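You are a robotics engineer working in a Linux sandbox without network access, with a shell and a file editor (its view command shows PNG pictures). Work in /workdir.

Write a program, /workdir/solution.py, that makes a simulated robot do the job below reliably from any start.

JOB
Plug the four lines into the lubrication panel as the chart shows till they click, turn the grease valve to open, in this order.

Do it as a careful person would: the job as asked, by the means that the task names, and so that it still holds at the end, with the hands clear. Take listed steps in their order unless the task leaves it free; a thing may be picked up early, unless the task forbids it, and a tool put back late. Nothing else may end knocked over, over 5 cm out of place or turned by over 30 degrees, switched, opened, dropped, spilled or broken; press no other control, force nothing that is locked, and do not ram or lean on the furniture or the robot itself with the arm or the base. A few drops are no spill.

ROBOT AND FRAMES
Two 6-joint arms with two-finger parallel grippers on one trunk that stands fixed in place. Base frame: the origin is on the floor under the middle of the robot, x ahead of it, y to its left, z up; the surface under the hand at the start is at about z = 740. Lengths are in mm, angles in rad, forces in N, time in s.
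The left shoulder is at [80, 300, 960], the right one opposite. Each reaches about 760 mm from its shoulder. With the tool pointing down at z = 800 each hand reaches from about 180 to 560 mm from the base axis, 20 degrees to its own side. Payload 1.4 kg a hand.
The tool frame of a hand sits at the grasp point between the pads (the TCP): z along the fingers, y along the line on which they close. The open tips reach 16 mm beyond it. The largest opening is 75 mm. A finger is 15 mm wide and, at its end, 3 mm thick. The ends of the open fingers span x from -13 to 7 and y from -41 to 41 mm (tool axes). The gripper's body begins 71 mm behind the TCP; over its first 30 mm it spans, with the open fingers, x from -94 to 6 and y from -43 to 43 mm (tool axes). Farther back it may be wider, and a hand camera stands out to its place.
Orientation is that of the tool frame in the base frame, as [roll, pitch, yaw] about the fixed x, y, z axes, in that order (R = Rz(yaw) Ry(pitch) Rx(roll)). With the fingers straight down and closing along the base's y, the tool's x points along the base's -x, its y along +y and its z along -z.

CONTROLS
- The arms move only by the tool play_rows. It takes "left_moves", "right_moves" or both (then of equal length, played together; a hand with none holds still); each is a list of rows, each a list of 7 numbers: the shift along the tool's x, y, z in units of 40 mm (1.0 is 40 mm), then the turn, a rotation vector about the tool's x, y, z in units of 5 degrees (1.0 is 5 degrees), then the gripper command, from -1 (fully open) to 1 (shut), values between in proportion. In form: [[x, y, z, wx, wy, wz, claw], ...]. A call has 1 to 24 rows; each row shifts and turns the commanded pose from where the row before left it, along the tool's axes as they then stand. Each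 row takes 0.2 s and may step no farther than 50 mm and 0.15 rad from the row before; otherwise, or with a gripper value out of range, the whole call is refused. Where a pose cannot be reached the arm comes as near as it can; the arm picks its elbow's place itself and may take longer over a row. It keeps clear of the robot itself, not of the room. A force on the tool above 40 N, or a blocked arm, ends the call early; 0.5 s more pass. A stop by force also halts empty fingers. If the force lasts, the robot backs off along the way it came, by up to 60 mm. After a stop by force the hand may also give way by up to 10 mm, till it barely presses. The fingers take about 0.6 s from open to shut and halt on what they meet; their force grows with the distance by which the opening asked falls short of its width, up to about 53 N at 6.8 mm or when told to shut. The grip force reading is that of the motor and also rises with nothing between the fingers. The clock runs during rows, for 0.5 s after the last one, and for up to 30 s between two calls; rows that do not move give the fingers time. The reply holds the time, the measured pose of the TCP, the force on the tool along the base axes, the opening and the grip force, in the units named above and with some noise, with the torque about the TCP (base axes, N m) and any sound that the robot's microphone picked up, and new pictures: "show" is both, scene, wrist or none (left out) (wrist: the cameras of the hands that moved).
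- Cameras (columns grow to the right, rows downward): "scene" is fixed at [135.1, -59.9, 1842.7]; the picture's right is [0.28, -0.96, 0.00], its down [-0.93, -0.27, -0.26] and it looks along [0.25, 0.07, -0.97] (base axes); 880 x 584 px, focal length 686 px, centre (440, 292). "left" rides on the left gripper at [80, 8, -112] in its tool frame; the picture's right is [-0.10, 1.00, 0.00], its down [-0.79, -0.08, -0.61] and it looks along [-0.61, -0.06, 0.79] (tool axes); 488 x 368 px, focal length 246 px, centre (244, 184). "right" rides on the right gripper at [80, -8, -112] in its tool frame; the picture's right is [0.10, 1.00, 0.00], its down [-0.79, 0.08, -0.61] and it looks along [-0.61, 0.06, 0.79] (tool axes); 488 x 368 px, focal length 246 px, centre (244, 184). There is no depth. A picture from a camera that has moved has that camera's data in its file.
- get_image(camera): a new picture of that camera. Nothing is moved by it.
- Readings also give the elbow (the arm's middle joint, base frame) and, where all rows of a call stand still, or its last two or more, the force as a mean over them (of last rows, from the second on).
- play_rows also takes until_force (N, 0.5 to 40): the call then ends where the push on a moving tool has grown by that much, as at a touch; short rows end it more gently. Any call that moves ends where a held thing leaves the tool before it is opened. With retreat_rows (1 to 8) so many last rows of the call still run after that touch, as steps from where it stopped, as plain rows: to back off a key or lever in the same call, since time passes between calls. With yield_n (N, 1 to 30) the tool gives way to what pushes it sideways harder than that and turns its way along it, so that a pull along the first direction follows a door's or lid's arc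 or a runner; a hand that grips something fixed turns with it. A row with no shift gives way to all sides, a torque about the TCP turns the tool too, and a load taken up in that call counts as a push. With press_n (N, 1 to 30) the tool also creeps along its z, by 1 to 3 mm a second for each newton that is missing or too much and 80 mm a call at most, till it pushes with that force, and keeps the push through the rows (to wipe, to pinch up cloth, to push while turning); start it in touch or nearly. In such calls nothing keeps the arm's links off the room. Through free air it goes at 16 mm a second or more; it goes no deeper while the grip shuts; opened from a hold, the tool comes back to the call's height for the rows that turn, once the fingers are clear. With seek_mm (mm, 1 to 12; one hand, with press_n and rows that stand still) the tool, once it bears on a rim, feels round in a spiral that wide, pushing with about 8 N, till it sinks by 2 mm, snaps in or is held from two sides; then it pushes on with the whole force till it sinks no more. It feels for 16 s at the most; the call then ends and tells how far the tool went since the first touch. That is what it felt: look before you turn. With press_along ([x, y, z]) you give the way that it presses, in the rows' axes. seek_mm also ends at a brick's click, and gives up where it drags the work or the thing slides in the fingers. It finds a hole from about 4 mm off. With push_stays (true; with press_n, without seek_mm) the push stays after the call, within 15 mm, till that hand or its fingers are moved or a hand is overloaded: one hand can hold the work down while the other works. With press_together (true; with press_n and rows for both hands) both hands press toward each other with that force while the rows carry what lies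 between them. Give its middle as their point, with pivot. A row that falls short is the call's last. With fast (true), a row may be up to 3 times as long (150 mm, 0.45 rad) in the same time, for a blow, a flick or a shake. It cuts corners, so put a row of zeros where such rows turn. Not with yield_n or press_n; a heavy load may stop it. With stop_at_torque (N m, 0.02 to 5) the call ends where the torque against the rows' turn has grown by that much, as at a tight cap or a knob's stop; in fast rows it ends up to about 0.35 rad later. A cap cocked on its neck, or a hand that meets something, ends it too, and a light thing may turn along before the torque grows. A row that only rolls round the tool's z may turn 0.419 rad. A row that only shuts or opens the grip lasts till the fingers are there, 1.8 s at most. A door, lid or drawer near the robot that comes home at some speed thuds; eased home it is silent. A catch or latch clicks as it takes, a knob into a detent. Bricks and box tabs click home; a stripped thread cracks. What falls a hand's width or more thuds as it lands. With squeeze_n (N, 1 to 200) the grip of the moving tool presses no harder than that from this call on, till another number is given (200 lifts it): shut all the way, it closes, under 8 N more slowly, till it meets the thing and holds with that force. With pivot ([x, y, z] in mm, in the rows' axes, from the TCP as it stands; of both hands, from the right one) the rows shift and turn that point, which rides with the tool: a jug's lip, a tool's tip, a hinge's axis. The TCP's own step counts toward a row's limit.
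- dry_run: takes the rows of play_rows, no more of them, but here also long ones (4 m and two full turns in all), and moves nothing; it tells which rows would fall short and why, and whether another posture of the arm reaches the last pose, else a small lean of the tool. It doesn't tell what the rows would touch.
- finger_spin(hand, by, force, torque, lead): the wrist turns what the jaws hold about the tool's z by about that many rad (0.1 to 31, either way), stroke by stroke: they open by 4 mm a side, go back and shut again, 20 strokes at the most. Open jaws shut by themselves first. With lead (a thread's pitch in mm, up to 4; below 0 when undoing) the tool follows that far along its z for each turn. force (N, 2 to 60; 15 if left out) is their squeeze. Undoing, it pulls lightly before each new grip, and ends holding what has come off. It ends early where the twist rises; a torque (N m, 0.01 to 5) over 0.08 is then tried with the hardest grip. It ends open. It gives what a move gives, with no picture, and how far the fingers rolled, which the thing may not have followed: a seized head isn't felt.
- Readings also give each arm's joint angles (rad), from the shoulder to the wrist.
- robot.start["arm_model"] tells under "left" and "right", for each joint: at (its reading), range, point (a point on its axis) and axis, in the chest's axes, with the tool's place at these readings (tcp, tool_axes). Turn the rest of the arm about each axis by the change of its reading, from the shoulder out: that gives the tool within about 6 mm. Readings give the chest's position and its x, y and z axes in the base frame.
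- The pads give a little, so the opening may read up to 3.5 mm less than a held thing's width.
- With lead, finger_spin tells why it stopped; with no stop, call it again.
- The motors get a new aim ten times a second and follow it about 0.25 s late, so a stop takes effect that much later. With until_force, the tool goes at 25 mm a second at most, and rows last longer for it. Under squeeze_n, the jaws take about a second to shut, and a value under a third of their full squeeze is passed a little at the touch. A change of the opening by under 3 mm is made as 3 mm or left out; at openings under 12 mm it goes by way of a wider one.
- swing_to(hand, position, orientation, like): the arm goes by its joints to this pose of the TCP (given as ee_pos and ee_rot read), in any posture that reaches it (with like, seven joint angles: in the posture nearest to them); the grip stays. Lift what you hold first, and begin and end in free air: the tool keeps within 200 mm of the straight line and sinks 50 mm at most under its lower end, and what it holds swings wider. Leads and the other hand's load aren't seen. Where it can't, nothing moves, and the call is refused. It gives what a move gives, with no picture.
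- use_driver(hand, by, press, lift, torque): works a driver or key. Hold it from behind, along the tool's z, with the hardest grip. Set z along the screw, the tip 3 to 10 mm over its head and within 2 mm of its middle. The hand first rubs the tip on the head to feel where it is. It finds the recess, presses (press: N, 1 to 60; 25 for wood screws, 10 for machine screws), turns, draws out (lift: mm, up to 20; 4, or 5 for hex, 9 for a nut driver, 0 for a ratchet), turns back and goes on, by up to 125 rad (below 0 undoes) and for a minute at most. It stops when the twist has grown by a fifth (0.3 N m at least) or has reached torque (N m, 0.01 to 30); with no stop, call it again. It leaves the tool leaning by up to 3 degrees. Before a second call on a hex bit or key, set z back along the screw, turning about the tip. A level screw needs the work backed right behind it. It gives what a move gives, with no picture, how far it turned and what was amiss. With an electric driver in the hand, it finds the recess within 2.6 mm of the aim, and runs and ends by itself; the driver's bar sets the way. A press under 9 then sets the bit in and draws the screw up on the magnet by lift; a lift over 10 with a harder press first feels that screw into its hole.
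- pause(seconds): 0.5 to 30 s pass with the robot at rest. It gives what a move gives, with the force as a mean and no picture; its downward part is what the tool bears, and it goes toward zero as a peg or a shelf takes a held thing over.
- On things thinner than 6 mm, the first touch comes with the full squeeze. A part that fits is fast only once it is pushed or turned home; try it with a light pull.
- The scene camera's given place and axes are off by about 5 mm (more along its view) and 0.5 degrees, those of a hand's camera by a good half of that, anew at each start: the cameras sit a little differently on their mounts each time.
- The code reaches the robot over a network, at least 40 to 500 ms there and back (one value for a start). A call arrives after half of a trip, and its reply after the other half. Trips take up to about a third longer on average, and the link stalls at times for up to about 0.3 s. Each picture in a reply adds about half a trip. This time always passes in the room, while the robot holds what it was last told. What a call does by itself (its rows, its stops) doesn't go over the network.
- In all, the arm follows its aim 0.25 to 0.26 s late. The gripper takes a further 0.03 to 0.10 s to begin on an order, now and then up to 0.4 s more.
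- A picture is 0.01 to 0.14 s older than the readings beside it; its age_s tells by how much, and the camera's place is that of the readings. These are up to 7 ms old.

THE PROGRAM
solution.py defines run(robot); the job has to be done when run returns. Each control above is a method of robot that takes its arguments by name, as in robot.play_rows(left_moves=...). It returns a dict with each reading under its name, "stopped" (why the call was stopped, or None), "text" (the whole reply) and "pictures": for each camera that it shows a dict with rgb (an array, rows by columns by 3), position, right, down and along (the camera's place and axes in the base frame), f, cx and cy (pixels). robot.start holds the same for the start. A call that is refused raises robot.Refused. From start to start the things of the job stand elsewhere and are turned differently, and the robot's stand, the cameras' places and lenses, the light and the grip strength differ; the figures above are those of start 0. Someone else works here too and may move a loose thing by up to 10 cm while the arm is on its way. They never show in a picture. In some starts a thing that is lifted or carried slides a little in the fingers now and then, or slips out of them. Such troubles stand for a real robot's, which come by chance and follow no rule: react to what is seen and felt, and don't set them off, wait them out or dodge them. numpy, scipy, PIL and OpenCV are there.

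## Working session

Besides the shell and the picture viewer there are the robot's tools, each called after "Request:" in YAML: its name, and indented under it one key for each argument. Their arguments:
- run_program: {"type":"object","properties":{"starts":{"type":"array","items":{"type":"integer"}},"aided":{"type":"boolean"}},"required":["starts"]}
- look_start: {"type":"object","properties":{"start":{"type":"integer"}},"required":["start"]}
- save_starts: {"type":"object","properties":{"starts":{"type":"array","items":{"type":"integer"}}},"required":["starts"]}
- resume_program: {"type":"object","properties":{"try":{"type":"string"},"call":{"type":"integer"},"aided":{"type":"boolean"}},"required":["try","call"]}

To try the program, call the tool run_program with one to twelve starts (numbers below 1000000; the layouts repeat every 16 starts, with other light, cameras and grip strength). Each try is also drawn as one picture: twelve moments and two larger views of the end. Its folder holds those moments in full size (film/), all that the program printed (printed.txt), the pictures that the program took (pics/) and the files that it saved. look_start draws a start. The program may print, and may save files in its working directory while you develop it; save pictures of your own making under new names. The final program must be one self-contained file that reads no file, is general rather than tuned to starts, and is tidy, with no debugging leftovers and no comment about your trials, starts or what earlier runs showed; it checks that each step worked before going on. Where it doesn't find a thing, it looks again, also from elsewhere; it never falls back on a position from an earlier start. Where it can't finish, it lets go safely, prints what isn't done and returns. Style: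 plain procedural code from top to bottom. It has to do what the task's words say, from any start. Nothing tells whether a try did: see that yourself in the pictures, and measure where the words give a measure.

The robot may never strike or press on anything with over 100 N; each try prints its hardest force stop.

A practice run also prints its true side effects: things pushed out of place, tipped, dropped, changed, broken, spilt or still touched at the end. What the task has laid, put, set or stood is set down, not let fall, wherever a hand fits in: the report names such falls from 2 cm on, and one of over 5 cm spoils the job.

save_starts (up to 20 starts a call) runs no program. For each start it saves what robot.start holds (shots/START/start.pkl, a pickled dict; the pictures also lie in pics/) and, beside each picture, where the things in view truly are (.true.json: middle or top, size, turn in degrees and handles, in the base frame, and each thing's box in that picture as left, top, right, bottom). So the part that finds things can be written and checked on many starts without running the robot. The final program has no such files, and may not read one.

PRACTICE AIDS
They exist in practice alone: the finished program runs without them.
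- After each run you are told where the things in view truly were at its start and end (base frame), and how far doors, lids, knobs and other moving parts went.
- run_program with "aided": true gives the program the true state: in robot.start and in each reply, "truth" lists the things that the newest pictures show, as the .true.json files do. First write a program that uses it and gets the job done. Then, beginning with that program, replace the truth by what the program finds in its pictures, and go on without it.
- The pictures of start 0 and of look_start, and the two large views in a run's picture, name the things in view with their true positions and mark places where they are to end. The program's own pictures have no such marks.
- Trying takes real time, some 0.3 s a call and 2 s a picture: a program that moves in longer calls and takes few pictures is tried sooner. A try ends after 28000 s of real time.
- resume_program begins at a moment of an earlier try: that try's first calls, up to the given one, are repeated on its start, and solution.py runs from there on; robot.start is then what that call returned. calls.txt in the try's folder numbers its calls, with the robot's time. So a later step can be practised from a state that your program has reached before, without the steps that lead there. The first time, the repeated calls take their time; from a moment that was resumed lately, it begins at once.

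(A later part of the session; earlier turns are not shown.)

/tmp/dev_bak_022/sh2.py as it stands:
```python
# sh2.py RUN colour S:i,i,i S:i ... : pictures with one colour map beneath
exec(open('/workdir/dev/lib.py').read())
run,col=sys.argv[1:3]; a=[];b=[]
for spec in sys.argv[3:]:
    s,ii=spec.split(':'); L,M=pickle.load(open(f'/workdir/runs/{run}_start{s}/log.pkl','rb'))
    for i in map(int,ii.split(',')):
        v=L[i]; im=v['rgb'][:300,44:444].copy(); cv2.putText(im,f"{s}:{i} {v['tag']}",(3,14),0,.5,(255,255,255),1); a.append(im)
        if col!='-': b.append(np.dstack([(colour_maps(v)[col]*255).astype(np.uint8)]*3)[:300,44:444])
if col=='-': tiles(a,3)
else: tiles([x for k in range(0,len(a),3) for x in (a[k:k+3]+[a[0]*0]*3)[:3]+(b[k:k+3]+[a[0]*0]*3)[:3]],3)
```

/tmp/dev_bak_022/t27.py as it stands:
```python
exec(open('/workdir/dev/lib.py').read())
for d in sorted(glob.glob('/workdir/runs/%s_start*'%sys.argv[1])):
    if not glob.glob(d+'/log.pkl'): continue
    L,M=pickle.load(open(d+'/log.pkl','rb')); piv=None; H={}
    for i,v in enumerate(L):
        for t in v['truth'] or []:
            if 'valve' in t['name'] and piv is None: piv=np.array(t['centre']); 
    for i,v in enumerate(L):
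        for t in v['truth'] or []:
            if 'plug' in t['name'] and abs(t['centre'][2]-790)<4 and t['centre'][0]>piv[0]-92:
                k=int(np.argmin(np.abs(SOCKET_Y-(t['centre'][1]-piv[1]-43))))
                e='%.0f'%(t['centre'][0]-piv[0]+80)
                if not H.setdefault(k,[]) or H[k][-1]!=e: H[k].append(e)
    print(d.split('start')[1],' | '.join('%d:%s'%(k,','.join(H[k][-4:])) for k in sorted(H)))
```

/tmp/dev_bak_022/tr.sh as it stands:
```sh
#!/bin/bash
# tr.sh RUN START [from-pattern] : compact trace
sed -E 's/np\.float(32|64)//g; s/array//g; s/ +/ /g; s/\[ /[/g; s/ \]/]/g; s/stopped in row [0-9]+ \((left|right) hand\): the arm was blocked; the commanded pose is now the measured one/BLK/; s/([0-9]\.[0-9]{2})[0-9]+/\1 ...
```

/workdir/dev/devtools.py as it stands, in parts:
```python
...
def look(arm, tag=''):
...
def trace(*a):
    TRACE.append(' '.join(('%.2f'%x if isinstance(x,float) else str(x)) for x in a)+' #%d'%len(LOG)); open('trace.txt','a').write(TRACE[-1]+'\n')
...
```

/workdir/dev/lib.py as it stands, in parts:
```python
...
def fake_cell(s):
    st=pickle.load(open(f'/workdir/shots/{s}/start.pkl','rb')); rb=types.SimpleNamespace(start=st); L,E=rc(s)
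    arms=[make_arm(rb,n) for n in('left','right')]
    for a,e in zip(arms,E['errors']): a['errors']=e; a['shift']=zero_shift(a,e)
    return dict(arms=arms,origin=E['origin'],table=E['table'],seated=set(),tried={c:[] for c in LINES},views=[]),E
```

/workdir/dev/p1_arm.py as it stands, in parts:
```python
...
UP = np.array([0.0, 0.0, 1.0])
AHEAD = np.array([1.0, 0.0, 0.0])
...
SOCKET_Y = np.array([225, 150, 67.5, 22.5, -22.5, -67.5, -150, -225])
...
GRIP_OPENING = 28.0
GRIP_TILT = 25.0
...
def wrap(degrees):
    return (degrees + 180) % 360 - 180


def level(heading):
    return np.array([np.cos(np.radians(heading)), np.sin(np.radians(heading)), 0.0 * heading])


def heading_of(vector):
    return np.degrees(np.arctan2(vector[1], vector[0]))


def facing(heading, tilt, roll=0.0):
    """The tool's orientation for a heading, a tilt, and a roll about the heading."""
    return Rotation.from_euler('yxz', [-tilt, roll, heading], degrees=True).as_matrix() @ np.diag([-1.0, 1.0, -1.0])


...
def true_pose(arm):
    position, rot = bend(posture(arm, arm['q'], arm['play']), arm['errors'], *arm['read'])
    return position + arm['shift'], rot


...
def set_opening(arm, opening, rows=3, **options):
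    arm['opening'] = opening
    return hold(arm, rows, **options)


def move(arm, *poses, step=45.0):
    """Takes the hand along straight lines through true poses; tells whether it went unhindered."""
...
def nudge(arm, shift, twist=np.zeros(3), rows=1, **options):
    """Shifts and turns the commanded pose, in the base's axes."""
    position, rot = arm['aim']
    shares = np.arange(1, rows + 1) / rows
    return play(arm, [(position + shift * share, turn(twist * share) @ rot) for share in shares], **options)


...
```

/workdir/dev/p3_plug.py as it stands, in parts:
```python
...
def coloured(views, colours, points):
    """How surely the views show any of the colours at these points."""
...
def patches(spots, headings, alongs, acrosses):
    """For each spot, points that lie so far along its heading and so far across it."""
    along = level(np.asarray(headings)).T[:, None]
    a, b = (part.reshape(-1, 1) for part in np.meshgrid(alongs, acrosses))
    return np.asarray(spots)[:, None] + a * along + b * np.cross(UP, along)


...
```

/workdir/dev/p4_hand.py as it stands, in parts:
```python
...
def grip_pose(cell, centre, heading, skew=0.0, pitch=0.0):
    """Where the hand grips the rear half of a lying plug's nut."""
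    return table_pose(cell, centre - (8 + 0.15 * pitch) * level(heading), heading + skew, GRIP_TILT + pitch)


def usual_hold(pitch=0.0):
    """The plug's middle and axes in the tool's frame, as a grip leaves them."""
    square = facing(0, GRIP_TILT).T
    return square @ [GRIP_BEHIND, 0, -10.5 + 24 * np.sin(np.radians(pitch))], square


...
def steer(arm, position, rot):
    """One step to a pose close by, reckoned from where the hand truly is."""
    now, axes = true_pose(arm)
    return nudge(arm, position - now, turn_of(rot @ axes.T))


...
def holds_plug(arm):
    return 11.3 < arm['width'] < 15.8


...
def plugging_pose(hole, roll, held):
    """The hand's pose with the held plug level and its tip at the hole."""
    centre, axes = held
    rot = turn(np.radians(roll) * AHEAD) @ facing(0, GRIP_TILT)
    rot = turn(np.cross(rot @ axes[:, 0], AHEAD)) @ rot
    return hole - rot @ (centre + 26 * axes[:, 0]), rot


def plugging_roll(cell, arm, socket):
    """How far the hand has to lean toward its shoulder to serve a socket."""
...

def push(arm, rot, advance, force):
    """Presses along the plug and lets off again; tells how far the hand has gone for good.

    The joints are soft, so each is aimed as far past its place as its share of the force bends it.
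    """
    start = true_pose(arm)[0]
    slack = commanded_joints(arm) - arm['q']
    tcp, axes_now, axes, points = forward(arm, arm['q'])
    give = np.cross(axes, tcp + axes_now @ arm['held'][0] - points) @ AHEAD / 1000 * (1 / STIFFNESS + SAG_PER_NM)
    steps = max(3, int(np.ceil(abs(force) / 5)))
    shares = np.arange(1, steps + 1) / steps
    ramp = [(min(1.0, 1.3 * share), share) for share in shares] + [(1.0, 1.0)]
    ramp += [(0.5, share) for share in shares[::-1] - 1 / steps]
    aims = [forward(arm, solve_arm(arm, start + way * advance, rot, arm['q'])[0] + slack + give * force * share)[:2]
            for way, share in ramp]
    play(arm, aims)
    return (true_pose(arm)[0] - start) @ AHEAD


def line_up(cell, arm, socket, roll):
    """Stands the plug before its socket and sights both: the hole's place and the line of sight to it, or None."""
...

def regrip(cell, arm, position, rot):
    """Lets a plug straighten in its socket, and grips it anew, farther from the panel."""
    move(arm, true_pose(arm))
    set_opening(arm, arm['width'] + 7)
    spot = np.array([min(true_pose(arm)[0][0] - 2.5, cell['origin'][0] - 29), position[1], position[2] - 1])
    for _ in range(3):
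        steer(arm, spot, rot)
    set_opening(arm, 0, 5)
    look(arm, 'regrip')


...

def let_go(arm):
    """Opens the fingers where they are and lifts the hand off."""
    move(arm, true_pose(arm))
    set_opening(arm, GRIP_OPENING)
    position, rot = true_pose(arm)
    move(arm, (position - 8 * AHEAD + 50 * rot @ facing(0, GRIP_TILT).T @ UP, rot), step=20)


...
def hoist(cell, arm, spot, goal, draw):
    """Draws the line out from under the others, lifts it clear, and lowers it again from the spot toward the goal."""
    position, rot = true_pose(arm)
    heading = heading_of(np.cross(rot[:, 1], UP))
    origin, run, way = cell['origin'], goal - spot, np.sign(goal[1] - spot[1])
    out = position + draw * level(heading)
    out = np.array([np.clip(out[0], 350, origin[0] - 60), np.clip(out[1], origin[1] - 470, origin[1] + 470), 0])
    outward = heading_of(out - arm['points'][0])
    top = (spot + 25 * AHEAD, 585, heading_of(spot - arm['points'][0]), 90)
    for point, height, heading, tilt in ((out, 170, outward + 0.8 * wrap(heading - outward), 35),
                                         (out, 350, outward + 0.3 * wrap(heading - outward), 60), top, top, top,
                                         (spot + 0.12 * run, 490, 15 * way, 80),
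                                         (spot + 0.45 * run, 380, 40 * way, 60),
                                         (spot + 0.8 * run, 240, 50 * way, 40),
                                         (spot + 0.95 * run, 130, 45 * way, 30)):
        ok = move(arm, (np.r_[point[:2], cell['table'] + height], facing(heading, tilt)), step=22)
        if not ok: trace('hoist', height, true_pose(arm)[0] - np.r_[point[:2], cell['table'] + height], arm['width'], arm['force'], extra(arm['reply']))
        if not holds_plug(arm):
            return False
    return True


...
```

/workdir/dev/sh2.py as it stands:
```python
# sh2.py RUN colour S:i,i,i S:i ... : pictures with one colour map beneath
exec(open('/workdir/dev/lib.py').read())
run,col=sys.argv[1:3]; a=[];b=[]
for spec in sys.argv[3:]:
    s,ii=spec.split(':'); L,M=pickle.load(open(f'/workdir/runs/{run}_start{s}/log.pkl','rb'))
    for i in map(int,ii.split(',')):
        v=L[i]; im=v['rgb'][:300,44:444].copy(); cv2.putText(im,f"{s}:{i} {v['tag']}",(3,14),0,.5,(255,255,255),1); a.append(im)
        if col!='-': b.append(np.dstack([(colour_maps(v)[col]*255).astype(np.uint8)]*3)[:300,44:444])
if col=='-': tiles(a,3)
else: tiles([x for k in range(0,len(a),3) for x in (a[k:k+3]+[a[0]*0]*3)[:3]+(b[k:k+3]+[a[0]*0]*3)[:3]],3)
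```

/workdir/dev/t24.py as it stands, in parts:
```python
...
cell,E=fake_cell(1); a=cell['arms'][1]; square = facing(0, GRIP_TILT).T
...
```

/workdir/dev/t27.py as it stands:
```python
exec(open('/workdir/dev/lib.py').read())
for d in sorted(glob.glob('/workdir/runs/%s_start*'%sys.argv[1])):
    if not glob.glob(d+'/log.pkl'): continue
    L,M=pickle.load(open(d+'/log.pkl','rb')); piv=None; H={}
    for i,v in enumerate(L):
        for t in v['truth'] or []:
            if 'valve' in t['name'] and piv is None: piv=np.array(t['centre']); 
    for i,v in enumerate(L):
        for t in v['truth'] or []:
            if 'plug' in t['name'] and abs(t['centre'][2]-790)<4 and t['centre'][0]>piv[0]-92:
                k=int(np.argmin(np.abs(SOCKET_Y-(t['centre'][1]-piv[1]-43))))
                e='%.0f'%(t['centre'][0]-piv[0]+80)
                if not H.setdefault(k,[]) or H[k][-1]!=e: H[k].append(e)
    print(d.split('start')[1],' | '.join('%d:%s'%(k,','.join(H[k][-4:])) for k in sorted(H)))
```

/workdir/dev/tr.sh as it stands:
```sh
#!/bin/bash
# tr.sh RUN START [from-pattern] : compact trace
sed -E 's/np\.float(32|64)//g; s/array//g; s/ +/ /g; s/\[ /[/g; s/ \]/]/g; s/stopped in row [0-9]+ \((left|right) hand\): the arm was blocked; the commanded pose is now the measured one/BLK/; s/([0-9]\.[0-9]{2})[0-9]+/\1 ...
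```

```bash
cd /workdir; python3 dev/sum.py 023 2>&1 | cut -c1-600; python3 dev/t27.py 023; grep -h '^seat' runs/023*/trace.txt | awk '{printf "%s/%s ",$2,$3}'
```

```text
102 P77#14 | cy#14 S S runs0#25 | r2#29 G DROP170#34 G e9 p12 ! | r1#42 S G e13 p17 p18 ! | cb#55 | g5#58 G e9 ! | g6#66 G e10 ! | b3#74 G e7 ! | b7#82 G e5 p-9 e7 p-6 e13 p-2 e9 p1 e7 p-4 e9 p5 e9 p1 e15 p15 p-1 G e0 e8 ! | y4#113 G e2 e3 e10 ! | y0#125 G e9 ! v-2 v90
    stops: [(34, 'pick', 'left'), (103, 'mouth', 'force')]
105 P77#14 | cy#14 | r2#17 S G e7 ! | r1#29 crowd#33 S G e10 ! | cb#45 | g5#48 G e12 ! | g6#56 G e9 ! | b3#64 G e10 ! | b7#72 G e10 ! | y4#80 G e11 ! | y0#88 G e11 ! v-3 v88
    stops: []
109 P77#14 | cy#14 S | r2#21 S G e9 ! | r1#33 pitch8#37 G e1 e1 e3 e2 e3 e4 p-13 e5 p-11 e4 p-11 pitch4#58 G e2 e2 e3 e3 e3 p-15 e4 p-10 e9 p11 p12 S | cb#102 S | g5#109 G e8 ! | g6#117 G e1 e10 ! | b3#127 G e8 ! | b7#135 G e9 ! | y4#143 G e8 ! | y0#151 G e10 ! | r2#165 | r1#165 S G e11 ! | g5#181 | g6#181 | b3#181 | b7#181 | y4#181 | y0#181 v-6 v89
    stops: [(134, 'mouth', 'force')]
110 P77#14 | cy#14 | r2#17 S S S G e10 ! | r1#40 G e3 e3 e11 ! | cb#52 S | g5#59 S G e10 ! | g6#71 S G e7 ! | b3#83 G e9 ! | b7#91 G e11 ! | y4#99 G e10 ! | y0#107 S G e12 ! v-4 v91
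    stops: []
118 P77#14 | cy#14 S runs0#21 ACROSS#25 G hoist490#30 hoist380#30 S byplug15#33 | r2#36 G e9 ! | r1#44 pitch8#48 G e3 p-6 e3 p-12 e2 e3 p-11 e3 p-14 e3 e2 e2 G e11 ! | cb#73 | g5#76 G e9 ! | g6#84 G e1 e1 e9 ! | b3#96 G e7 ! | b7#104 G e9 ! | y4#112 G e8 p13 ! | y0#120 G e11 ! v-2 v89
    stops: [(51, 'mouth', 'force'), (57, 'mouth', 'force')]
6 P77#14 | cy#14 S runs0#21 ACROSS#25 G hoist490#30 hoist380#30 S | r2#37 G e9 ! | r1#45 S G e13 ! | cb#57 | g5#60 G e9 ! | g6#68 G e-0 e1 e10 ! | b3#80 G e8 ! | b7#88 G e9 ! | y4#96 G e10 ! | y0#104 G e11 ! v-5 v88
    stops: []
102 0:0 | 1:-4,0 | 2:0 | 3:0 | 4:0 | 5:0 | 6:0 | 7:0
105 0:0 | 1:0 | 2:0 | 3:0 | 4:0 | 5:0 | 6:0 | 7:0
109 0:0 | 1:-9,-10,-11,0 | 2:0,-1 | 3:0 | 4:0 | 5:0 | 6:0 | 7:0
110 0:0 | 1:0 | 2:0 | 3:0 | 4:0 | 5:0 | 6:0 | 7:0
118 0:0 | 1:0 | 2:0 | 3:0 | 4:0 | 5:0 | 6:0 | 7:0
6 0:0 | 1:0 | 2:0 | 3:0 | 4:0 | 5:0 | 6:0 | 7:0
-0.20/14.10 -0.07/12.90 0.21/14.40 0.09/14.40 -0.18/14.40 0.03/14.40 -0.66/12.60 0.18/14.40 0.31/14.30 0.15/14.30 0.04/14.30 0.08/14.30 1.25/14.60 -0.19/14.30 0.08/14.30 0.19/14.60 0.50/14.70 -0.09/14.40 0.07/14.40 -0.07/14.40 0.02/14.40 -0.36/14.40 0.29/14.40 0.38/14.40 -0.02/14.40 0.01/14.40 -0.22/14.60 0.32/14.20 0.19/14.60 0.14/14.40 0.20/14.40 0.10/14.40 -0.15/14.30 -0.07/14.30 0.10/14.50 0.06/14.30 -0.09/14.30 0.13/14.50 0.27/14.30 -0.10/14.30 0.13/14.50 0.32/14.50 0.24/14.50 0.34/14.20 0.42/14.50 -0.20/14.50 0.58/14.50 -0.34/14.50 
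```

```bash
cd /workdir; cat dev/t31.py; echo; python3 dev/t31.py 023 118 47 68 | cut -c1-200; dev/tr.sh 023 118 | awk '/plug red 1/,/clear blue/' | cut -c1-330
```

```text
# t31.py RUN S a b : truth of the nearest plug for views a..b
exec(open('/workdir/dev/lib.py').read())
A0=facing(0,25).T
L,M=pickle.load(open('/workdir/runs/%s_start%s/log.pkl'%tuple(sys.argv[1:3]),'rb'))
piv=[np.array(t['centre']) for v in L for t in v['truth'] or [] if 'valve' in t['name']][0]
for i in range(int(sys.argv[3]),int(sys.argv[4])+1):
    v=L[i]
    if 'tool' not in v or v['tag']=='survey': continue
    p,Q=v['tool']; c=p+Q@A0@[13,0,-11.5]
    T=[t for t in v['truth'] or [] if 'plug' in t['name']]
    if not T: continue
    t=min(T,key=lambda t:np.linalg.norm(t['centre']-c))
    print(i,v['tag'][:7],t['name'][0],(np.array(t['centre'])-[piv[0]-70,piv[1]+43,790]).round(),'t',t['tilt']-90,'yaw',t['yaw'],'hand',(p-M['origin']).round(),'pitch %.0f'%(np.degrees(np.arccos(-Q[2,2]))-25),'w',v['width'])

47 look_cl r [-119.  371.  -41.] t -8 yaw 64.0 hand [-124.  362.   14.] pitch 1 w 27.9
48 pick r [-118.  374.  -17.] t -8 yaw 98.0 hand [-127.  362.   -7.] pitch 8 w 14.3
49 line_up r [-56. 146.  -5.] t -16 yaw 31.0 hand [-70. 146.   7.] pitch 0 w 14.3
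50 mouth r [-31. 149.  -6.] t -16 yaw 30.0 hand [-45. 149.   5.] pitch -0 w 14.3
51 line_up r [-55. 149.  -6.] t -16 yaw 31.0 hand [-69. 150.   6.] pitch 0 w 14.3
52 mouth r [-32. 151.  -8.] t -16 yaw 31.0 hand [-46. 151.   3.] pitch -0 w 14.3
53 line_up r [-53. 149.  -6.] t -17 yaw 32.0 hand [-68. 149.   6.] pitch 0 w 14.3
54 mouth r [-28. 149.  -3.] t -17 yaw 33.0 hand [-43. 149.   9.] pitch 0 w 14.3
55 line_up r [-53. 149.  -6.] t -17 yaw 33.0 hand [-67. 148.   6.] pitch 0 w 14.3
56 mouth r [-28. 149.  -1.] t -17 yaw 34.0 hand [-42. 150.  11.] pitch 0 w 14.3
57 line_up r [-55. 146.  -7.] t -17 yaw 34.0 hand [-70. 146.   4.] pitch -0 w 14.1
58 mouth r [-29. 151.  -6.] t -17 yaw 35.0 hand [-44. 151.   6.] pitch 0 w 14.1
59 line_up r [-53. 150.  -8.] t -19 yaw 35.0 hand [-67. 150.   5.] pitch -0 w 14.1
60 mouth r [-30. 148.  -5.] t -19 yaw 36.0 hand [-43. 148.   7.] pitch -0 w 14.1
61 line_up r [-54. 149.  -7.] t -18 yaw 37.0 hand [-68. 149.   5.] pitch 0 w 14.1
62 mouth r [-29. 150.   0.] t -18 yaw 39.0 hand [-43. 150.  12.] pitch 0 w 14.1
63 line_up r [-52. 150.  -7.] t -18 yaw 41.0 hand [-66. 150.   5.] pitch 0 w 13.9
64 mouth r [-28. 149. -10.] t -18 yaw 41.0 hand [-42. 149.   2.] pitch -0 w 13.9
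68 look_cl r [-82. 351. -43.] t 0 yaw 63.0 hand [-92. 339.  14.] pitch -0 w 27.9
== plug red 1 296.20 #44; 
seen red 1.91 [-118.21 371.07] 41.12; close 1.61 [6.64 4.88] -4.18 0 crowd 0.00; touch 2.14 8.05; width 14.30; held [18.17 0.91 -6.07] 0.21 #49; 
line [17.06 0.61 -6.08] 0.19 1 14.30; ray [3.22 -1.82 -4.46]; entry [3.03 -2.1 -4.47]; push 23 [-5.73 1.01 -4.31] False #51; 
line [16.79 0.77 -5.76] 0.22 1 14.30; ray [2.9 0.22 -4.62]; entry [3.34 0.43 -5.95]; push 23 [-11.96 6.2 -8.58] False #53; 
line [15.97 0.49 -5.62] 0.22 1 14.30; ray [2.38 0.31 -3.76]; entry [2.18 0.04 -3.74] #55; 
line [16. 0.77 -5.42] 0.23 1 14.30; ray [2.66 0.36 -2.81]; entry [3.08 0.97 -2.7]; push 23 [-11.19 5.29 -5.15] False #57; 
line [16.17 0.39 -5.26] 0.21 1 14.10; ray [2.71 -0.59 -2.33]; entry [3.19 0.59 -2.85]; push 23 [-14.13 7.36 -5.63] False #59; 
line [15.99 0.59 -5.33] 0.23 1 14.10; ray [2.9 1.97 -3.28]; entry [2.68 0.89 -3.11] #61; 
line [15.44 0.68 -5.44] 0.24 1 14.10; ray [2.38 -0.83 -3.54]; entry [2.41 -0.74 -3.53] #63; 
line [15.23 0.82 -5.47] 0.24 1 13.90; ray [2.56 0.34 -3.18]; entry [2.44 0.28 -4.34]; rest [-85. 350. 70.] #65; 
seen red 2.04 [-82.66 353.14] 52.60; close 1.88 [3.96 -0.34] -0.99 0 crowd 0.00; touch 1.39 0.00; width 14.30; held [13.86 0.9 -11.11] 0.32 #70; 
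line [13.6 0.6 -11.18] 0.43 1 14.30; ray [3.11 0.5 -0.55]; entry [10.77 -0.3 -1.02]; push 23 [16.3 -0.73 -0.85] True; seat -0.07 14.30 #73; 
== clear blue #73; 
```

```bash
cd /workdir; python3 dev/t31.py 023 102 85 110 | cut -c1-200; dev/tr.sh 023 102 | awk '/plug blue 7/,/plug yellow 4/' | cut -c1-330
```

```text
85 look_cl b [-144. -310.  -43.] t 0 yaw 33.0 hand [-148. -298.   16.] pitch -0 w 34.0
86 pick b [-145. -310.  -27.] t 8 yaw 7.0 hand [-149. -299.   -6.] pitch -0 w 12.2
87 line_up b [ -54. -224.   -9.] t 9 yaw 75.0 hand [ -68. -224.   12.] pitch 0 w 12.2
88 mouth b [ -31. -225.   -8.] t 9 yaw 75.0 hand [ -44. -225.   12.] pitch 0 w 12.2
89 line_up b [ -59. -223.  -10.] t 14 yaw 66.0 hand [ -72. -223.   10.] pitch 0 w 12.2
90 mouth b [ -34. -224.  -11.] t 13 yaw 68.0 hand [ -46. -224.    9.] pitch 0 w 12.2
91 line_up b [ -62. -223.  -10.] t 18 yaw 61.0 hand [ -73. -223.    9.] pitch 0 w 12.2
92 mouth b [ -35. -225.   -5.] t 19 yaw 61.0 hand [ -46. -225.   14.] pitch 0 w 12.2
93 line_up b [ -64. -224.  -10.] t 16 yaw 64.0 hand [ -75. -224.   10.] pitch 0 w 12.2
94 mouth b [ -35. -224.   -3.] t 16 yaw 64.0 hand [ -46. -225.   17.] pitch 0 w 12.2
95 line_up b [ -62. -223.  -10.] t 7 yaw 77.0 hand [ -72. -224.   12.] pitch 0 w 12.2
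96 mouth b [ -34. -223.   -8.] t 7 yaw 77.0 hand [ -45. -222.   14.] pitch 0 w 12.2
97 line_up b [ -59. -223.   -8.] t 13 yaw 69.0 hand [ -70. -223.   13.] pitch 0 w 12.2
98 mouth b [ -35. -228.   -6.] t 13 yaw 68.0 hand [ -45. -227.   14.] pitch 0 w 12.2
99 line_up b [ -66. -223.   -8.] t 15 yaw 64.0 hand [ -73. -223.   13.] pitch 0 w 12.6
100 mouth b [ -41. -225.    0.] t 15 yaw 65.0 hand [ -48. -225.   20.] pitch -0 w 12.6
101 line_up b [ -63. -224.   -7.] t 16 yaw 62.0 hand [ -71. -224.   14.] pitch 0 w 12.6
102 mouth b [ -42. -225.  -11.] t 16 yaw 63.0 hand [ -49. -225.   10.] pitch -0 w 12.6
106 look_cl b [ -84. -343.  -43.] t 0 yaw 20.0 hand [ -91. -332.   13.] pitch -0 w 28.1
107 pick b [ -83. -343.  -22.] t 0 yaw 30.0 hand [ -90. -333.   -9.] pitch 0 w 14.4
108 line_up b [ -50. -224.   -2.] t 1 yaw 63.0 hand [ -64. -225.   11.] pitch 0 w 14.4
109 mouth b [ -28. -226.   -2.] t 0 yaw 85.0 hand [ -42. -226.   11.] pitch -0 w 14.4
110 line_up b [ -52. -225.   -2.] t 1 yaw 48.0 hand [ -66. -224.   11.] pitch 0 w 14.4
== plug blue 7 589.70 #82; 
seen blue 2.07 [-143.93 -311.3] -44.83; close 2.13 [1.48 -1.54] -0.36 -24 crowd 0.00; touch 2.38 0.00; width 14.40; held [17.74 0.43 -10.12] 0.24 #87; 
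line [18.07 -0.57 -10.64] 0.23 1 12.20; ray [5.3 0.11 -2.25]; entry [4.57 -0.16 -2.82]; push 23 [-9.23 -1.57 -7.92] False #89; 
line [19.84 -0.61 -10.29] 0.25 1 12.20; ray [5.32 1.22 -2.25]; entry [6.51 0.55 -2.2]; push 23 [-6.5 -1.77 -4.99] False #91; 
line [20.29 -0.12 -10.8] 0.23 1 12.20; ray [7.34 0.69 -0.92]; entry [12.62 0.66 -0.81]; push 23 [-2.25 -0.95 -3.75] False #93; 
line [20.28 -0.79 -11.72] 0.25 1 12.20; ray [6.74 0.84 -1.32]; entry [9.27 0.71 -1.17]; push 23 [1. -0.98 -2.62] False #95; 
line [18.48 -0.35 -12.77] 0.23 1 12.20; ray [5.81 0.83 -1.85]; entry [6.88 0.23 -2.44]; push 23 [-3.84 -1.6 -4.99] False #97; 
line [20.66 -0.72 -12.67] 0.26 1 12.20; ray [5.1 -0.14 -2.34]; entry [8.78 0.78 -1.78]; push 23 [4.96 0.85 -2.13] False #99; 
line [19.03 -0.37 -13.75] 0.26 1 12.60; ray [3.16 0.44 -3.25]; entry [8.56 1.06 -0.92]; push 23 [1.3 0.11 1.42] False #101; 
line [19.68 -0.29 -13.82] 0.24 1 12.60; ray [4.96 0.61 -2.56]; entry [15.14 0.54 2.43]; push 23 [15.18 0.9 3.3] False; push 29 [-0.57 -0.87 2.95] False; rest [-85. 350. 70.] #103; 
seen blue 2.09 [-84.66 -343.95] -54.43; close 2.05 [2.02 -0.8] 0.12 0 crowd 0.00; touch 1.94 0.00; width 14.40; held [12.57 0.44 -11.38] 0.48 #108; 
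line [13.13 -0.09 -11.45] 0.41 1 14.40; ray [-0.11 0.39 -0.8]; entry [0.17 0.56 -0.69] #110; 
line [12.83 -0.35 -11.38] 0.42 1 14.40; ray [0.4 -0.43 1.1]; entry [8.04 0.61 0.93]; push 23 [14.19 0.04 1.55] True; seat 0.03 14.40 #113; 
== plug yellow 4 363.90 #113; 
```

```bash
cd /workdir; cat > dev/t34.py <<'E'
# per insert: hold features and number of attempts
import sys,glob,re,numpy as np
num=lambda l:[float(x) for x in re.findall(r'-?\d+\.?\d*(?:e-?\d+)?',l.split('#')[0].replace('np.float64',''))]
rows=[]
for d in sorted(sum([glob.glob('/workdir/runs/%s_start*/trace.txt'%r) for r in sys.argv[1:]],[])):
    cur=None; skew=0; pitch=0
    for l in open(d):
        w=l.split()
        if w[0]=='close': skew=int(w[w.index('crowd')-1])
        if w[0]=='touch': pitch=num(l)[1] if len(num(l))>1 else 0
        if w[0]=='held': cur=dict(d=d.split('/')[3].replace('_start','/')+w[-1],skew=skew,pitch=pitch,held=num(l),line=[],n=0,ok=False); rows.append(cur)
        if w[0]=='line': cur['line'].append(num(l))
        if w[0]=='entry': cur['n']+=1
        if w[0]=='push' and 'True' in l: cur['ok']=True
R=[r for r in rows if r['n']]
print(len(R),'inserts; attempts when ok:',np.bincount([r['n'] for r in R if r['ok']]),'failed',sum(not r['ok'] for r in R))
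g=[r for r in R if r['ok'] and r['n']==1]
for name,f in(('x',lambda r:r['line'][0][0]),('z',lambda r:r['line'][0][2]),('match',lambda r:r['line'][0][3]),('hx',lambda r:r['held'][0]),('hmatch',lambda r:r['held'][3])):
    print(name,np.percentile([f(r) for r in g],[0,2,10,50,90,98,100]).round(2))
for r in R:
    if not r['ok'] or r['n']>2 or r['skew'] or r['pitch'] or r['line'][0][5]<13.4: print(r['d'],'ok' if r['ok'] else 'FAIL',r['n'],'skew',r['skew'],'pitch',r['pitch'],'held',np.round(r['held'],2),'line',np.round(r['line'][0],2))
E
python3 dev/t34.py 021 022 023
```

```text
185 inserts; attempts when ok: [  0 158   8  11] failed 8
x [ 8.41  9.05 11.3  13.74 15.56 17.19 17.86]
z [-13.64 -12.93 -12.51 -11.3  -10.43  -9.94  -9.38]
match [0.29 0.31 0.33 0.39 0.45 0.47 0.49]
hx [ 7.99  9.5  11.09 13.2  15.44 17.29 18.43]
hmatch [0.21 0.24 0.28 0.42 0.51 0.53 0.55]
021/1#33 ok 1 skew 0 pitch 0 held [ 14.19  -0.05 -10.97   0.38] line [ 14.14  -0.35 -11.71   0.36   1.    12.8 ]
021/102#46 FAIL 6 skew 0 pitch 0 held [ 14.67   0.72 -10.04   0.27] line [13.62  0.02 -9.92  0.27  1.   14.4 ]
021/102#64 ok 3 skew 0 pitch 0 held [ 13.81   0.08 -10.54   0.36] line [ 14.45   0.56 -11.1    0.33   1.    13.3 ]
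021/102#95 ok 3 skew 0 pitch 0 held [ 14.44  -0.16 -11.76   0.42] line [ 14.4    0.04 -11.98   0.35   1.    14.4 ]
021/102#113 ok 1 skew -24 pitch 0 held [ 11.53   0.53 -12.     0.48] line [ 11.49   0.17 -11.76   0.42   1.    14.4 ]
021/104#34 ok 3 skew 0 pitch 0 held [12.31  0.47 -9.99  0.35] line [ 12.17   0.34 -10.37   0.41   1.    14.6 ]
021/104#74 ok 1 skew -24 pitch 0 held [ 15.05   0.39 -10.85   0.43] line [ 16.22   0.03 -10.63   0.34   1.    14.2 ]
021/106#52 ok 1 skew 12 pitch 0 held [ 10.64  -0.26 -12.15   0.45] line [ 10.94   0.35 -12.38   0.36   1.    14.5 ]
021/107#22 ok 2 skew -12 pitch 0 held [ 17.79   0.12 -10.82   0.37] line [ 17.78   0.3  -10.76   0.34   1.    14.5 ]
021/108#37 FAIL 3 skew 0 pitch 0 held [15.1   0.18 -9.84  0.32] line [14.66 -0.02 -9.81  0.3   1.   14.4 ]
021/109#38 ok 1 skew 0 pitch 0 held [ 13.69  -0.74 -10.56   0.41] line [ 14.17  -1.13 -10.54   0.45   1.    12.8 ]
021/111#72 ok 1 skew 12 pitch 0 held [ 14.55   0.14 -10.51   0.49] line [ 15.97   0.69 -10.55   0.43   1.    14.4 ]
021/111#115 ok 3 skew 0 pitch 0 held [ 12.06   0.3  -11.23   0.33] line [ 1.195e+01  1.000e-02 -1.128e+01  3.800e-01  1.000e+00  1.440e+01]
021/111#140 ok 1 skew 12 pitch 0 held [ 12.89  -0.26 -11.46   0.42] line [ 13.29  -0.08 -11.86   0.45   1.    12.7 ]
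021/111#147 ok 1 skew 24 pitch 0 held [ 15.63  -0.42 -11.08   0.29] line [ 16.42   0.04 -10.95   0.44   1.    14.4 ]
021/112#22 ok 1 skew -12 pitch 0 held [ 15.09   0.86 -10.76   0.28] line [ 14.64   1.06 -10.93   0.4    1.    14.5 ]
021/112#29 FAIL 6 skew 0 pitch 0 held [ 12.86   0.17 -10.49   0.27] line [ 12.33   1.   -10.12   0.29   1.    14.3 ]
021/2#41 ok 1 skew 24 pitch 0 held [ 14.22  -0.52 -10.53   0.24] line [ 14.15  -0.14 -10.77   0.37   1.    14.3 ]
022/106#47 ok 2 skew 12 pitch 0.0 held [ 14.41   0.61 -10.79   0.37] line [ 14.71   0.64 -11.07   0.34   1.    14.5 ]
022/108#53 ok 1 skew -24 pitch 0.0 held [ 15.86   0.1  -11.46   0.4 ] line [ 16.84   0.03 -11.16   0.41   1.    14.4 ]
022/111#55 ok 2 skew 12 pitch 0.0 held [ 16.11  -0.35 -10.19   0.42] line [ 17.     0.7  -10.19   0.39   1.    14.4 ]
022/111#92 ok 3 skew 0 pitch 0.0 held [ 12.92   0.64 -10.65   0.51] line [ 13.04   1.08 -10.55   0.46   1.    14.4 ]
022/112#22 ok 1 skew -12 pitch 0.0 held [ 15.96   0.66 -10.61   0.28] line [ 15.39   0.37 -10.48   0.39   1.    14.5 ]
022/112#91 ok 3 skew 0 pitch 0.0 held [ 12.12   0.75 -10.1    0.32] line [12.33  0.79 -9.99  0.32  1.   14.5 ]
022/2#41 ok 1 skew 24 pitch 0.0 held [ 15.48  -0.34 -10.36   0.25] line [ 15.55   0.26 -10.15   0.39   1.    14.3 ]
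022/2#69 FAIL 7 skew 0 pitch 4.02 held [16.05 -1.16 -9.56  0.25] line [16.39 -0.79 -9.65  0.24  1.   14.3 ]
022/2#88 ok 3 skew -12 pitch 0.0 held [ 13.97  -1.61 -11.19   0.48] line [ 14.83  -1.21 -10.82   0.38   1.    14.3 ]
022/2#99 ok 1 skew 12 pitch 0.0 held [ 11.28  -1.5  -11.17   0.55] line [ 11.7   -0.7  -11.32   0.4    1.    14.3 ]
022/2#132 ok 1 skew 24 pitch 0.0 held [ 13.8   -0.92 -10.73   0.21] line [ 13.81   0.38 -10.76   0.33   1.    14.3 ]
022/3#50 ok 1 skew 12 pitch 0.0 held [ 11.05  -1.08 -11.47   0.54] line [ 11.32  -0.3  -11.33   0.44   1.    14.4 ]
022/5#77 ok 1 skew -12 pitch 0.0 held [ 11.17   0.1  -10.     0.45] line [ 10.08  -0.22 -10.38   0.4    1.    14.4 ]
023/102#51 ok 1 skew 0 pitch 0.0 held [18.43  1.26 -9.53  0.26] line [17.86  0.56 -9.38  0.35  1.   12.9 ]
023/102#87 FAIL 8 skew -24 pitch 0.0 held [ 17.74   0.43 -10.12   0.25] line [ 18.07  -0.57 -10.64   0.23   1.    12.2 ]
023/102#118 ok 3 skew 0 pitch 0.0 held [16.49  1.56 -9.43  0.31] line [15.47  0.88 -9.7   0.29  1.   14.4 ]
023/105#69 ok 1 skew 12 pitch 0.0 held [ 14.58  -0.33 -10.19   0.49] line [ 15.07  -1.22 -10.5    0.34   1.    14.3 ]
023/109#38 FAIL 8 skew 0 pitch 8.05 held [15.13 -0.64 -6.95  0.16] line [15.96 -1.04 -6.98  0.24  1.   14.4 ]
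023/109#59 FAIL 7 skew 0 pitch 4.02 held [16.85 -0.63 -9.8   0.29] line [ 17.22  -0.99 -10.22   0.33   1.    14.4 ]
023/110#45 ok 3 skew 0 pitch 0.0 held [ 15.1   -0.35 -10.51   0.3 ] line [ 14.82   0.16 -10.62   0.42   1.    14.6 ]
023/110#80 ok 1 skew -24 pitch 0.0 held [ 14.56  -1.5  -10.92   0.46] line [ 14.32  -1.06 -10.97   0.36   1.    14.4 ]
023/110#96 ok 1 skew -12 pitch 0.0 held [ 15.29  -1.04 -11.16   0.48] line [ 14.68  -0.75 -11.27   0.39   1.    14.6 ]
023/110#104 ok 1 skew -12 pitch 0.0 held [17.68  0.05 -9.92  0.3 ] line [ 17.45   0.57 -10.2    0.3    1.    14.6 ]
023/118#49 FAIL 8 skew 0 pitch 8.05 held [18.17  0.91 -6.07  0.21] line [17.06  0.61 -6.08  0.2   1.   14.3 ]
023/118#89 ok 3 skew 0 pitch 0.0 held [ 13.05   0.33 -12.03   0.41] line [ 13.82  -0.15 -12.43   0.4    1.    14.5 ]
023/6#73 ok 3 skew 0 pitch 0.0 held [ 12.58   0.   -11.81   0.47] line [ 13.17   0.85 -11.94   0.43   1.    14.5 ]
```

```bash
cd /workdir; dev/tr.sh 023 109 | awk '/#72/,/plug green 5/' | cut -c1-400 | head -20; dev/tr.sh 023 109 | awk '/plug red 2 .*#165/,/plug green 5/' | cut -c1-400; python3 dev/t31.py 023 109 70 76; python3 dev/sh2.py 023 - 109:72,73,74,75,99,100,165,166,167
```

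```text
== plug red 2 1114.50 #165; 
== plug red 1 1114.50; rest [-160. 350. 70.]; shift red [-205. 180.] 120.00 180 (5, 0) 160; runs 2; hose (5, 0) 3.84 4.80 #172; 
seen red 1.42 [-112.63 136.63] 45.03; close 1.94 [69.93 20.66] -55.12 0 crowd 0.05; close 2.07 [-0.88 -2.88] 2.13 0 crowd 0.00; touch 1.36 0.00; width 14.40; held [14.93 -1.21 -11.55] 0.42 #178; 
line [15.03 -0.56 -12.09] 0.41 1 14.40; ray [2.5 -0.33 -0.46]; entry [11.07 -1.09 -0.44]; push 23 [15.72 -1.91 -0.57] True; seat 0.38 14.40 #181; 
== plug green 5 1125.00 #181; 
70 mouth r [-31. 150.   0.] t -8 yaw 4.0 hand [-46. 151.  12.] pitch 0 w 14.4
71 line_up r [-57. 151.  -2.] t -8 yaw 4.0 hand [-72. 152.  11.] pitch -0 w 14.4
72 mouth r [-31. 151.   7.] t -8 yaw 2.0 hand [-46. 151.  19.] pitch 0 w 14.4
73 regrip r [-19. 151.  -2.] t 4 yaw 126.0 hand [-28. 150.  26.] pitch 1 w 0.0
```

View /workdir/v/a.png

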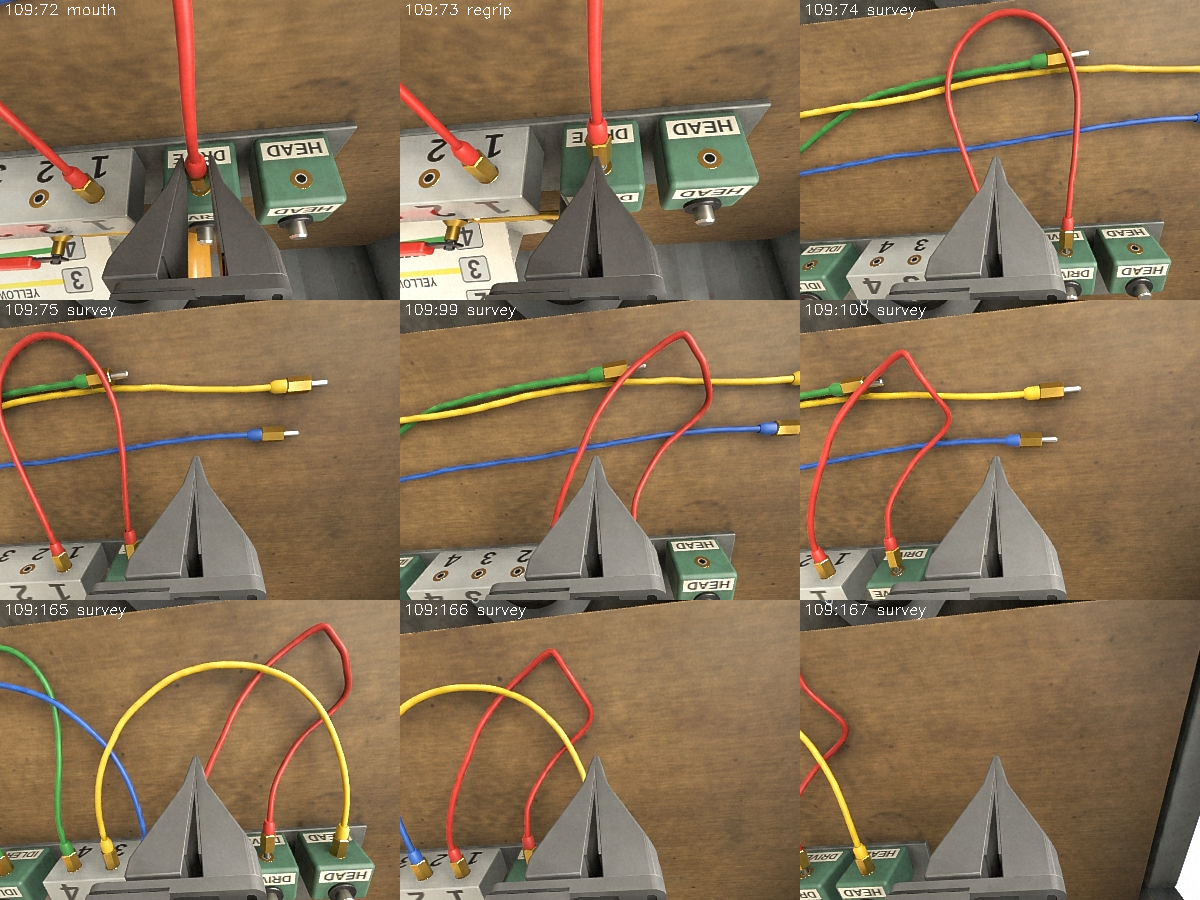

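```bash
cd /workdir; dev/tr.sh 023 6 | awk '/clear yellow/,/plug red 2/' | cut -c1-700; python3 - <<'E'
import re
def sub(f,a,b):
    s=open(f).read(); assert s.count(a)==1,(f,a,s.count(a)); open(f,'w').write(s.replace(a,b))
f='dev/p4_hand.py'
sub(f,"centre - (8 + 0.15 * pitch) * level(heading), heading + skew, GRIP_TILT + pitch)","centre - 7 * level(heading), heading + skew, GRIP_TILT - pitch)")
s=open(f).read(); a=s.index('def regrip('); b=s.index('def let_go')
s=s[:a]+'''def regrip(cell, arm, hole, roll):
    """Lets a plug straighten in its socket, and grips it anew, farther from the panel."""
    position, rot = plugging_pose(hole, roll, usual_hold())
    position[0] = np.clip(true_pose(arm)[0][0] - 2.5, hole[0] - 36, hole[0] - 29)
    move(arm, true_pose(arm))
    set_opening(arm, GRIP_OPENING - 6)
    for _ in range(3):
        steer(arm, position, rot)
    set_opening(arm, 0, 5)
    arm['held'] = usual_hold()
    look(arm, 'regrip')


def depth(arm, hole):
    """How far the held plug's tip has gone into the hole."""
    (position, rot), (centre, axes) = true_pose(arm), arm['held']
    return (position + rot @ (centre + 26 * axes[:, 0]) - hole) @ AHEAD


def push_home(cell, arm, hole, roll):
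    """Pushes a plug that has entered its socket till it clicks, and then once more to seat it fully."""
    for attempt, force in enumerate((23, 29, 25, 29, 29)):
        if attempt in (2, 4):
            regrip(cell, arm, hole, roll)
        if not holds_plug(arm):
            return False
        push(arm, roll, max(17 - depth(arm, hole), 3), force)
        trace('push', force, float(depth(arm, hole)), arm['clicked'])
        if arm['clicked']:
            regrip(cell, arm, hole, roll)
            seat = push(arm, roll, 2, 14)
            trace('seat', seat, arm['width'])
            return True
        if depth(arm, hole) < 6:
            break
    return False


def draw_back(arm, hole):
    position, rot = true_pose(arm)
    move(arm, (position - (depth(arm, hole) + 25) * AHEAD, rot), step=8)


def insert(cell, arm, socket):
    """Brings the held plug into its socket and pushes it home.

    The tip comes in along the camera's line of sight, so that a wrong distance doesn't make it miss.
    """
    roll, arm['clicked'] = plugging_roll(cell, arm, socket), False
    for across, up in ((0, 0), (0, 2), (0, -1.5), (1.8, 1), (-1.8, 1)):
        sighted = line_up(cell, arm, socket, roll)
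        if sighted is None:
            break
        hole, ray = sighted
        position, rot = plugging_pose(hole + [0, across, up], roll, arm['held'])
        for before in (15, 11, 8, 5.5, 3.5, 1.5):
            steer(arm, position - before * ray, rot)
        look(arm, 'mouth')
        nudge(arm, 7 * ray, rows=4)
        trace('ray', true_pose(arm)[0] - position)
        push(arm, roll, 3, 8)
        trace('entry', true_pose(arm)[0] - position)
        if depth(arm, hole) > 3 and push_home(cell, arm, hole, roll):
            return True
        jammed = depth(arm, hole) > 9
        draw_back(arm, hole)
        if jammed:
            break
    return False


def plug_shows(cell, view, colour, socket):
    """Whether the view shows the line's colour where a plug in this socket has its boot."""
    boot = patches([cell['origin'] + [0, SOCKET_Y[socket], 0]], [0.0], (-31, -35, -39), (-2, 0, 2))
    return coloured([view], [colour], boot).mean() > 0.6


def recover_plug(cell, arm, colour, socket):
    """Looks whether a plug that has left the fingers sticks in its socket, and if so pushes it home."""
    hole, roll = cell['origin'] + [0, SOCKET_Y[socket], 0], plugging_roll(cell, arm, socket)
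    position, rot = plugging_pose(hole + 9 * AHEAD, roll, usual_hold())
    set_opening(arm, GRIP_OPENING)
    move(arm, (position + 45 * UP, rot), step=15)
    if not plug_shows(cell, look(arm), colour, socket):
        return False
    trace('recover')
    for above in (30, 18, 8, 0):
        steer(arm, position + above * UP, rot)
    regrip(cell, arm, hole, roll)
    if push_home(cell, arm, hole, roll):
        return True
    draw_back(arm, hole)
    return False


'''+s[b:]
open(f,'w').write(s)
sub(f,"def push(arm, rot, advance, force):","def push(arm, roll, advance, force):")
sub(f,"    start = true_pose(arm)[0]\n    slack","    start, rot = true_pose(arm)[0], plugging_pose(np.zeros(3), roll, arm['held'])[1]\n    slack")
sub(f,"start + way * advance, rot","start + way * advance * AHEAD, rot")
E
grep -n "def push(" -A22 dev/p4_hand.py
```

```text
== clear yellow; rest [-70. 330. 85.]; shift yellow [-85. -50.] 72.00 180 (15, 0) 160; runs 0; across #25; 
seen yellow 2.09 [-47.11 -309.44] -78.28; close 2.09 [1.89 -0.64] 0.26 0 crowd 0.00; touch 0.95 0.00; width 14.50; held [12.26 -0.87 -10.5] 0.35; hoist 490 [9.22 30.35 -86.47] 14.50 [-0.2 8.7 4.3] []; hoist 380 [45.76 65.21 27.93] 14.50 [0.7 0.2 -1.] []; rest [-55. 330. 85.] #30; 
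seen yellow 2.14 [-127.5 63.99] 25.27; rest [-130. 330. 85.]; shift yellow [-162.5 45.] 30.00 0 (5, 0) 39.94; runs 2; hose (5, 0) 1.15 4.80 #34; 
seen yellow 2.09 [-130.59 337.34] 89.06 #37; 
seen yellow 1.88 [-96.2 -168.86] -83.84 #37; 
== plug red 2 214.00 #37; 
167:def push(arm, roll, advance, force):
168-    """Presses along the plug and lets off again; tells how far the hand has gone for good.
169-
170-    The joints are soft, so each is aimed as far past its place as its share of the force bends it.
171-    """
172-    start, rot = true_pose(arm)[0], plugging_pose(np.zeros(3), roll, arm['held'])[1]
173-    slack = commanded_joints(arm) - arm['q']
174-    tcp, axes_now, axes, points = forward(arm, arm['q'])
175-    give = np.cross(axes, tcp + axes_now @ arm['held'][0] - points) @ AHEAD / 1000 * (1 / STIFFNESS + SAG_PER_NM)
176-    steps = max(3, int(np.ceil(abs(force) / 5)))
177-    shares = np.arange(1, steps + 1) / steps
178-    ramp = [(min(1.0, 1.3 * share), share) for share in shares] + [(1.0, 1.0)]
179-    ramp += [(0.5, share) for share in shares[::-1] - 1 / steps]
180-    aims = [forward(arm, solve_arm(arm, start + way * advance * AHEAD, rot, arm['q'])[0] + slack + give * force * share)[:2]
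181-            for way, share in ramp]
182-    play(arm, aims)
183-    return (true_pose(arm)[0] - start) @ AHEAD
184-
185-
186-def line_up(cell, arm, socket, roll):
187-    """Stands the plug before its socket and sights both: the hole's place and the line of sight to it, or None."""
188-    hole = cell['origin'] + [0, SOCKET_Y[socket], 0]
189-    for attempt in range(4):
```

```bash
cd /workdir; cat > dev/t35.py <<'E'
# offline: can the arm follow the hoist?
exec(open('/workdir/dev/lib.py').read())
_solve=solve_arm; last={}
def solve_arm(*a,**k):
    r=_solve(*a,**k); last['q']=r[0]; last['bad']=last.get('bad',0)+(not r[1]); return r
def play(arm,aims,**k):
    arm['q']=last['q']; arm['aim']=arm['read']=aims[-1]; arm['width']=14; arm['reply']={'text':''}; return dict(stopped=None)
extra=lambda r:''
def trace(*a): out.append('%d:%.0f'%(a[1],np.linalg.norm(a[2])))
for s in (0,2,6,9,13,14,15,7):
    cell,E=fake_cell(s); o=cell['origin']; line=[]
    for arm in cell['arms']:
        side=arm['side']
        for kind in ('std','across'):
            out=[]; move(arm,grip_pose(cell,o+[-110,side*330,0],side*80)); last['bad']=0
            if kind=='std': hoist(cell,arm,o+[-110,side*390,-46],o+[-90,side*22,0],130)
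            else: hoist(cell,arm,np.array([max(o[0]-130,330),side*max(side*o[1]-130,-150),740]),o+[-110,side*330,0],0)
            line.append('%s %s bad%d %s'%(arm['name'][0],kind,last['bad'],out))
    print(s,o.round(),' | '.join(line))
E
python3 dev/t35.py; python3 - <<'E'
def sub(f,a,b):
    s=open(f).read(); assert s.count(a)==1,(f,a,s.count(a)); open(f,'w').write(s.replace(a,b))
sub('dev/p4_hand.py',"""        ok = move(arm, (np.r_[point[:2], cell['table'] + height], facing(heading, tilt)), step=22)
""","""        azimuth = heading_of(point - arm['points'][0])
        heading = azimuth + np.clip(wrap(heading - azimuth), tilt - 125, 125 - tilt)
        ok = move(arm, (np.r_[point[:2], cell['table'] + height], facing(heading, tilt)), step=22)
""")
E
python3 dev/t35.py
```

```text
0 [467.  61. 786.] l std bad0 [] | l across bad10 ['490:34', '380:54'] | r std bad0 [] | r across bad16 ['490:194', '380:146']
2 [416.  60. 787.] l std bad0 [] | l across bad11 ['490:75', '380:89'] | r std bad0 [] | r across bad15 ['490:220', '380:162']
6 [467. -40. 786.] l std bad0 [] | l across bad15 ['490:192', '380:137'] | r std bad0 [] | r across bad11 ['490:99', '380:88']
9 [518.  60. 786.] l std bad0 [] | l across bad10 ['490:36', '380:16'] | r std bad0 [] | r across bad24 ['585:23', '585:22', '585:22', '490:194', '380:124']
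13 [518. -40. 785.] l std bad0 [] | l across bad25 ['585:31', '585:31', '585:31', '490:186', '380:112'] | r std bad0 [] | r across bad10 ['490:51', '380:40']
14 [417.  60. 787.] l std bad0 [] | l across bad10 ['490:68', '380:91'] | r std bad0 [] | r across bad14 ['490:202', '380:159']
15 [519.  61. 785.] l std bad0 [] | l across bad9 ['380:13'] | r std bad0 [] | r across bad21 ['490:184', '380:115']
7 [518.   9. 786.] l std bad0 [] | l across bad17 ['490:156', '380:85'] | r std bad0 [] | r across bad17 ['490:173', '380:91']
0 [467.  61. 786.] l std bad0 [] | l across bad3 ['380:18'] | r std bad0 [] | r across bad2 []
2 [416.  60. 787.] l std bad0 [] | l across bad4 ['380:30'] | r std bad0 [] | r across bad5 []
6 [467. -40. 786.] l std bad0 [] | l across bad1 [] | r std bad0 [] | r across bad3 ['380:18']
9 [518.  60. 786.] l std bad0 [] | l across bad3 [] | r std bad0 [] | r across bad7 ['585:23', '585:22', '585:22', '380:12']
13 [518. -40. 785.] l std bad0 [] | l across bad7 ['585:31', '585:31', '585:31'] | r std bad0 [] | r across bad2 []
14 [417.  60. 787.] l std bad0 [] | l across bad4 ['380:30'] | r std bad0 [] | r across bad4 []
15 [519.  61. 785.] l std bad0 [] | l across bad2 [] | r std bad0 [] | r across bad4 []
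7 [518.   9. 786.] l std bad0 [] | l across bad3 ['380:21'] | r std bad0 [] | r across bad2 []
```

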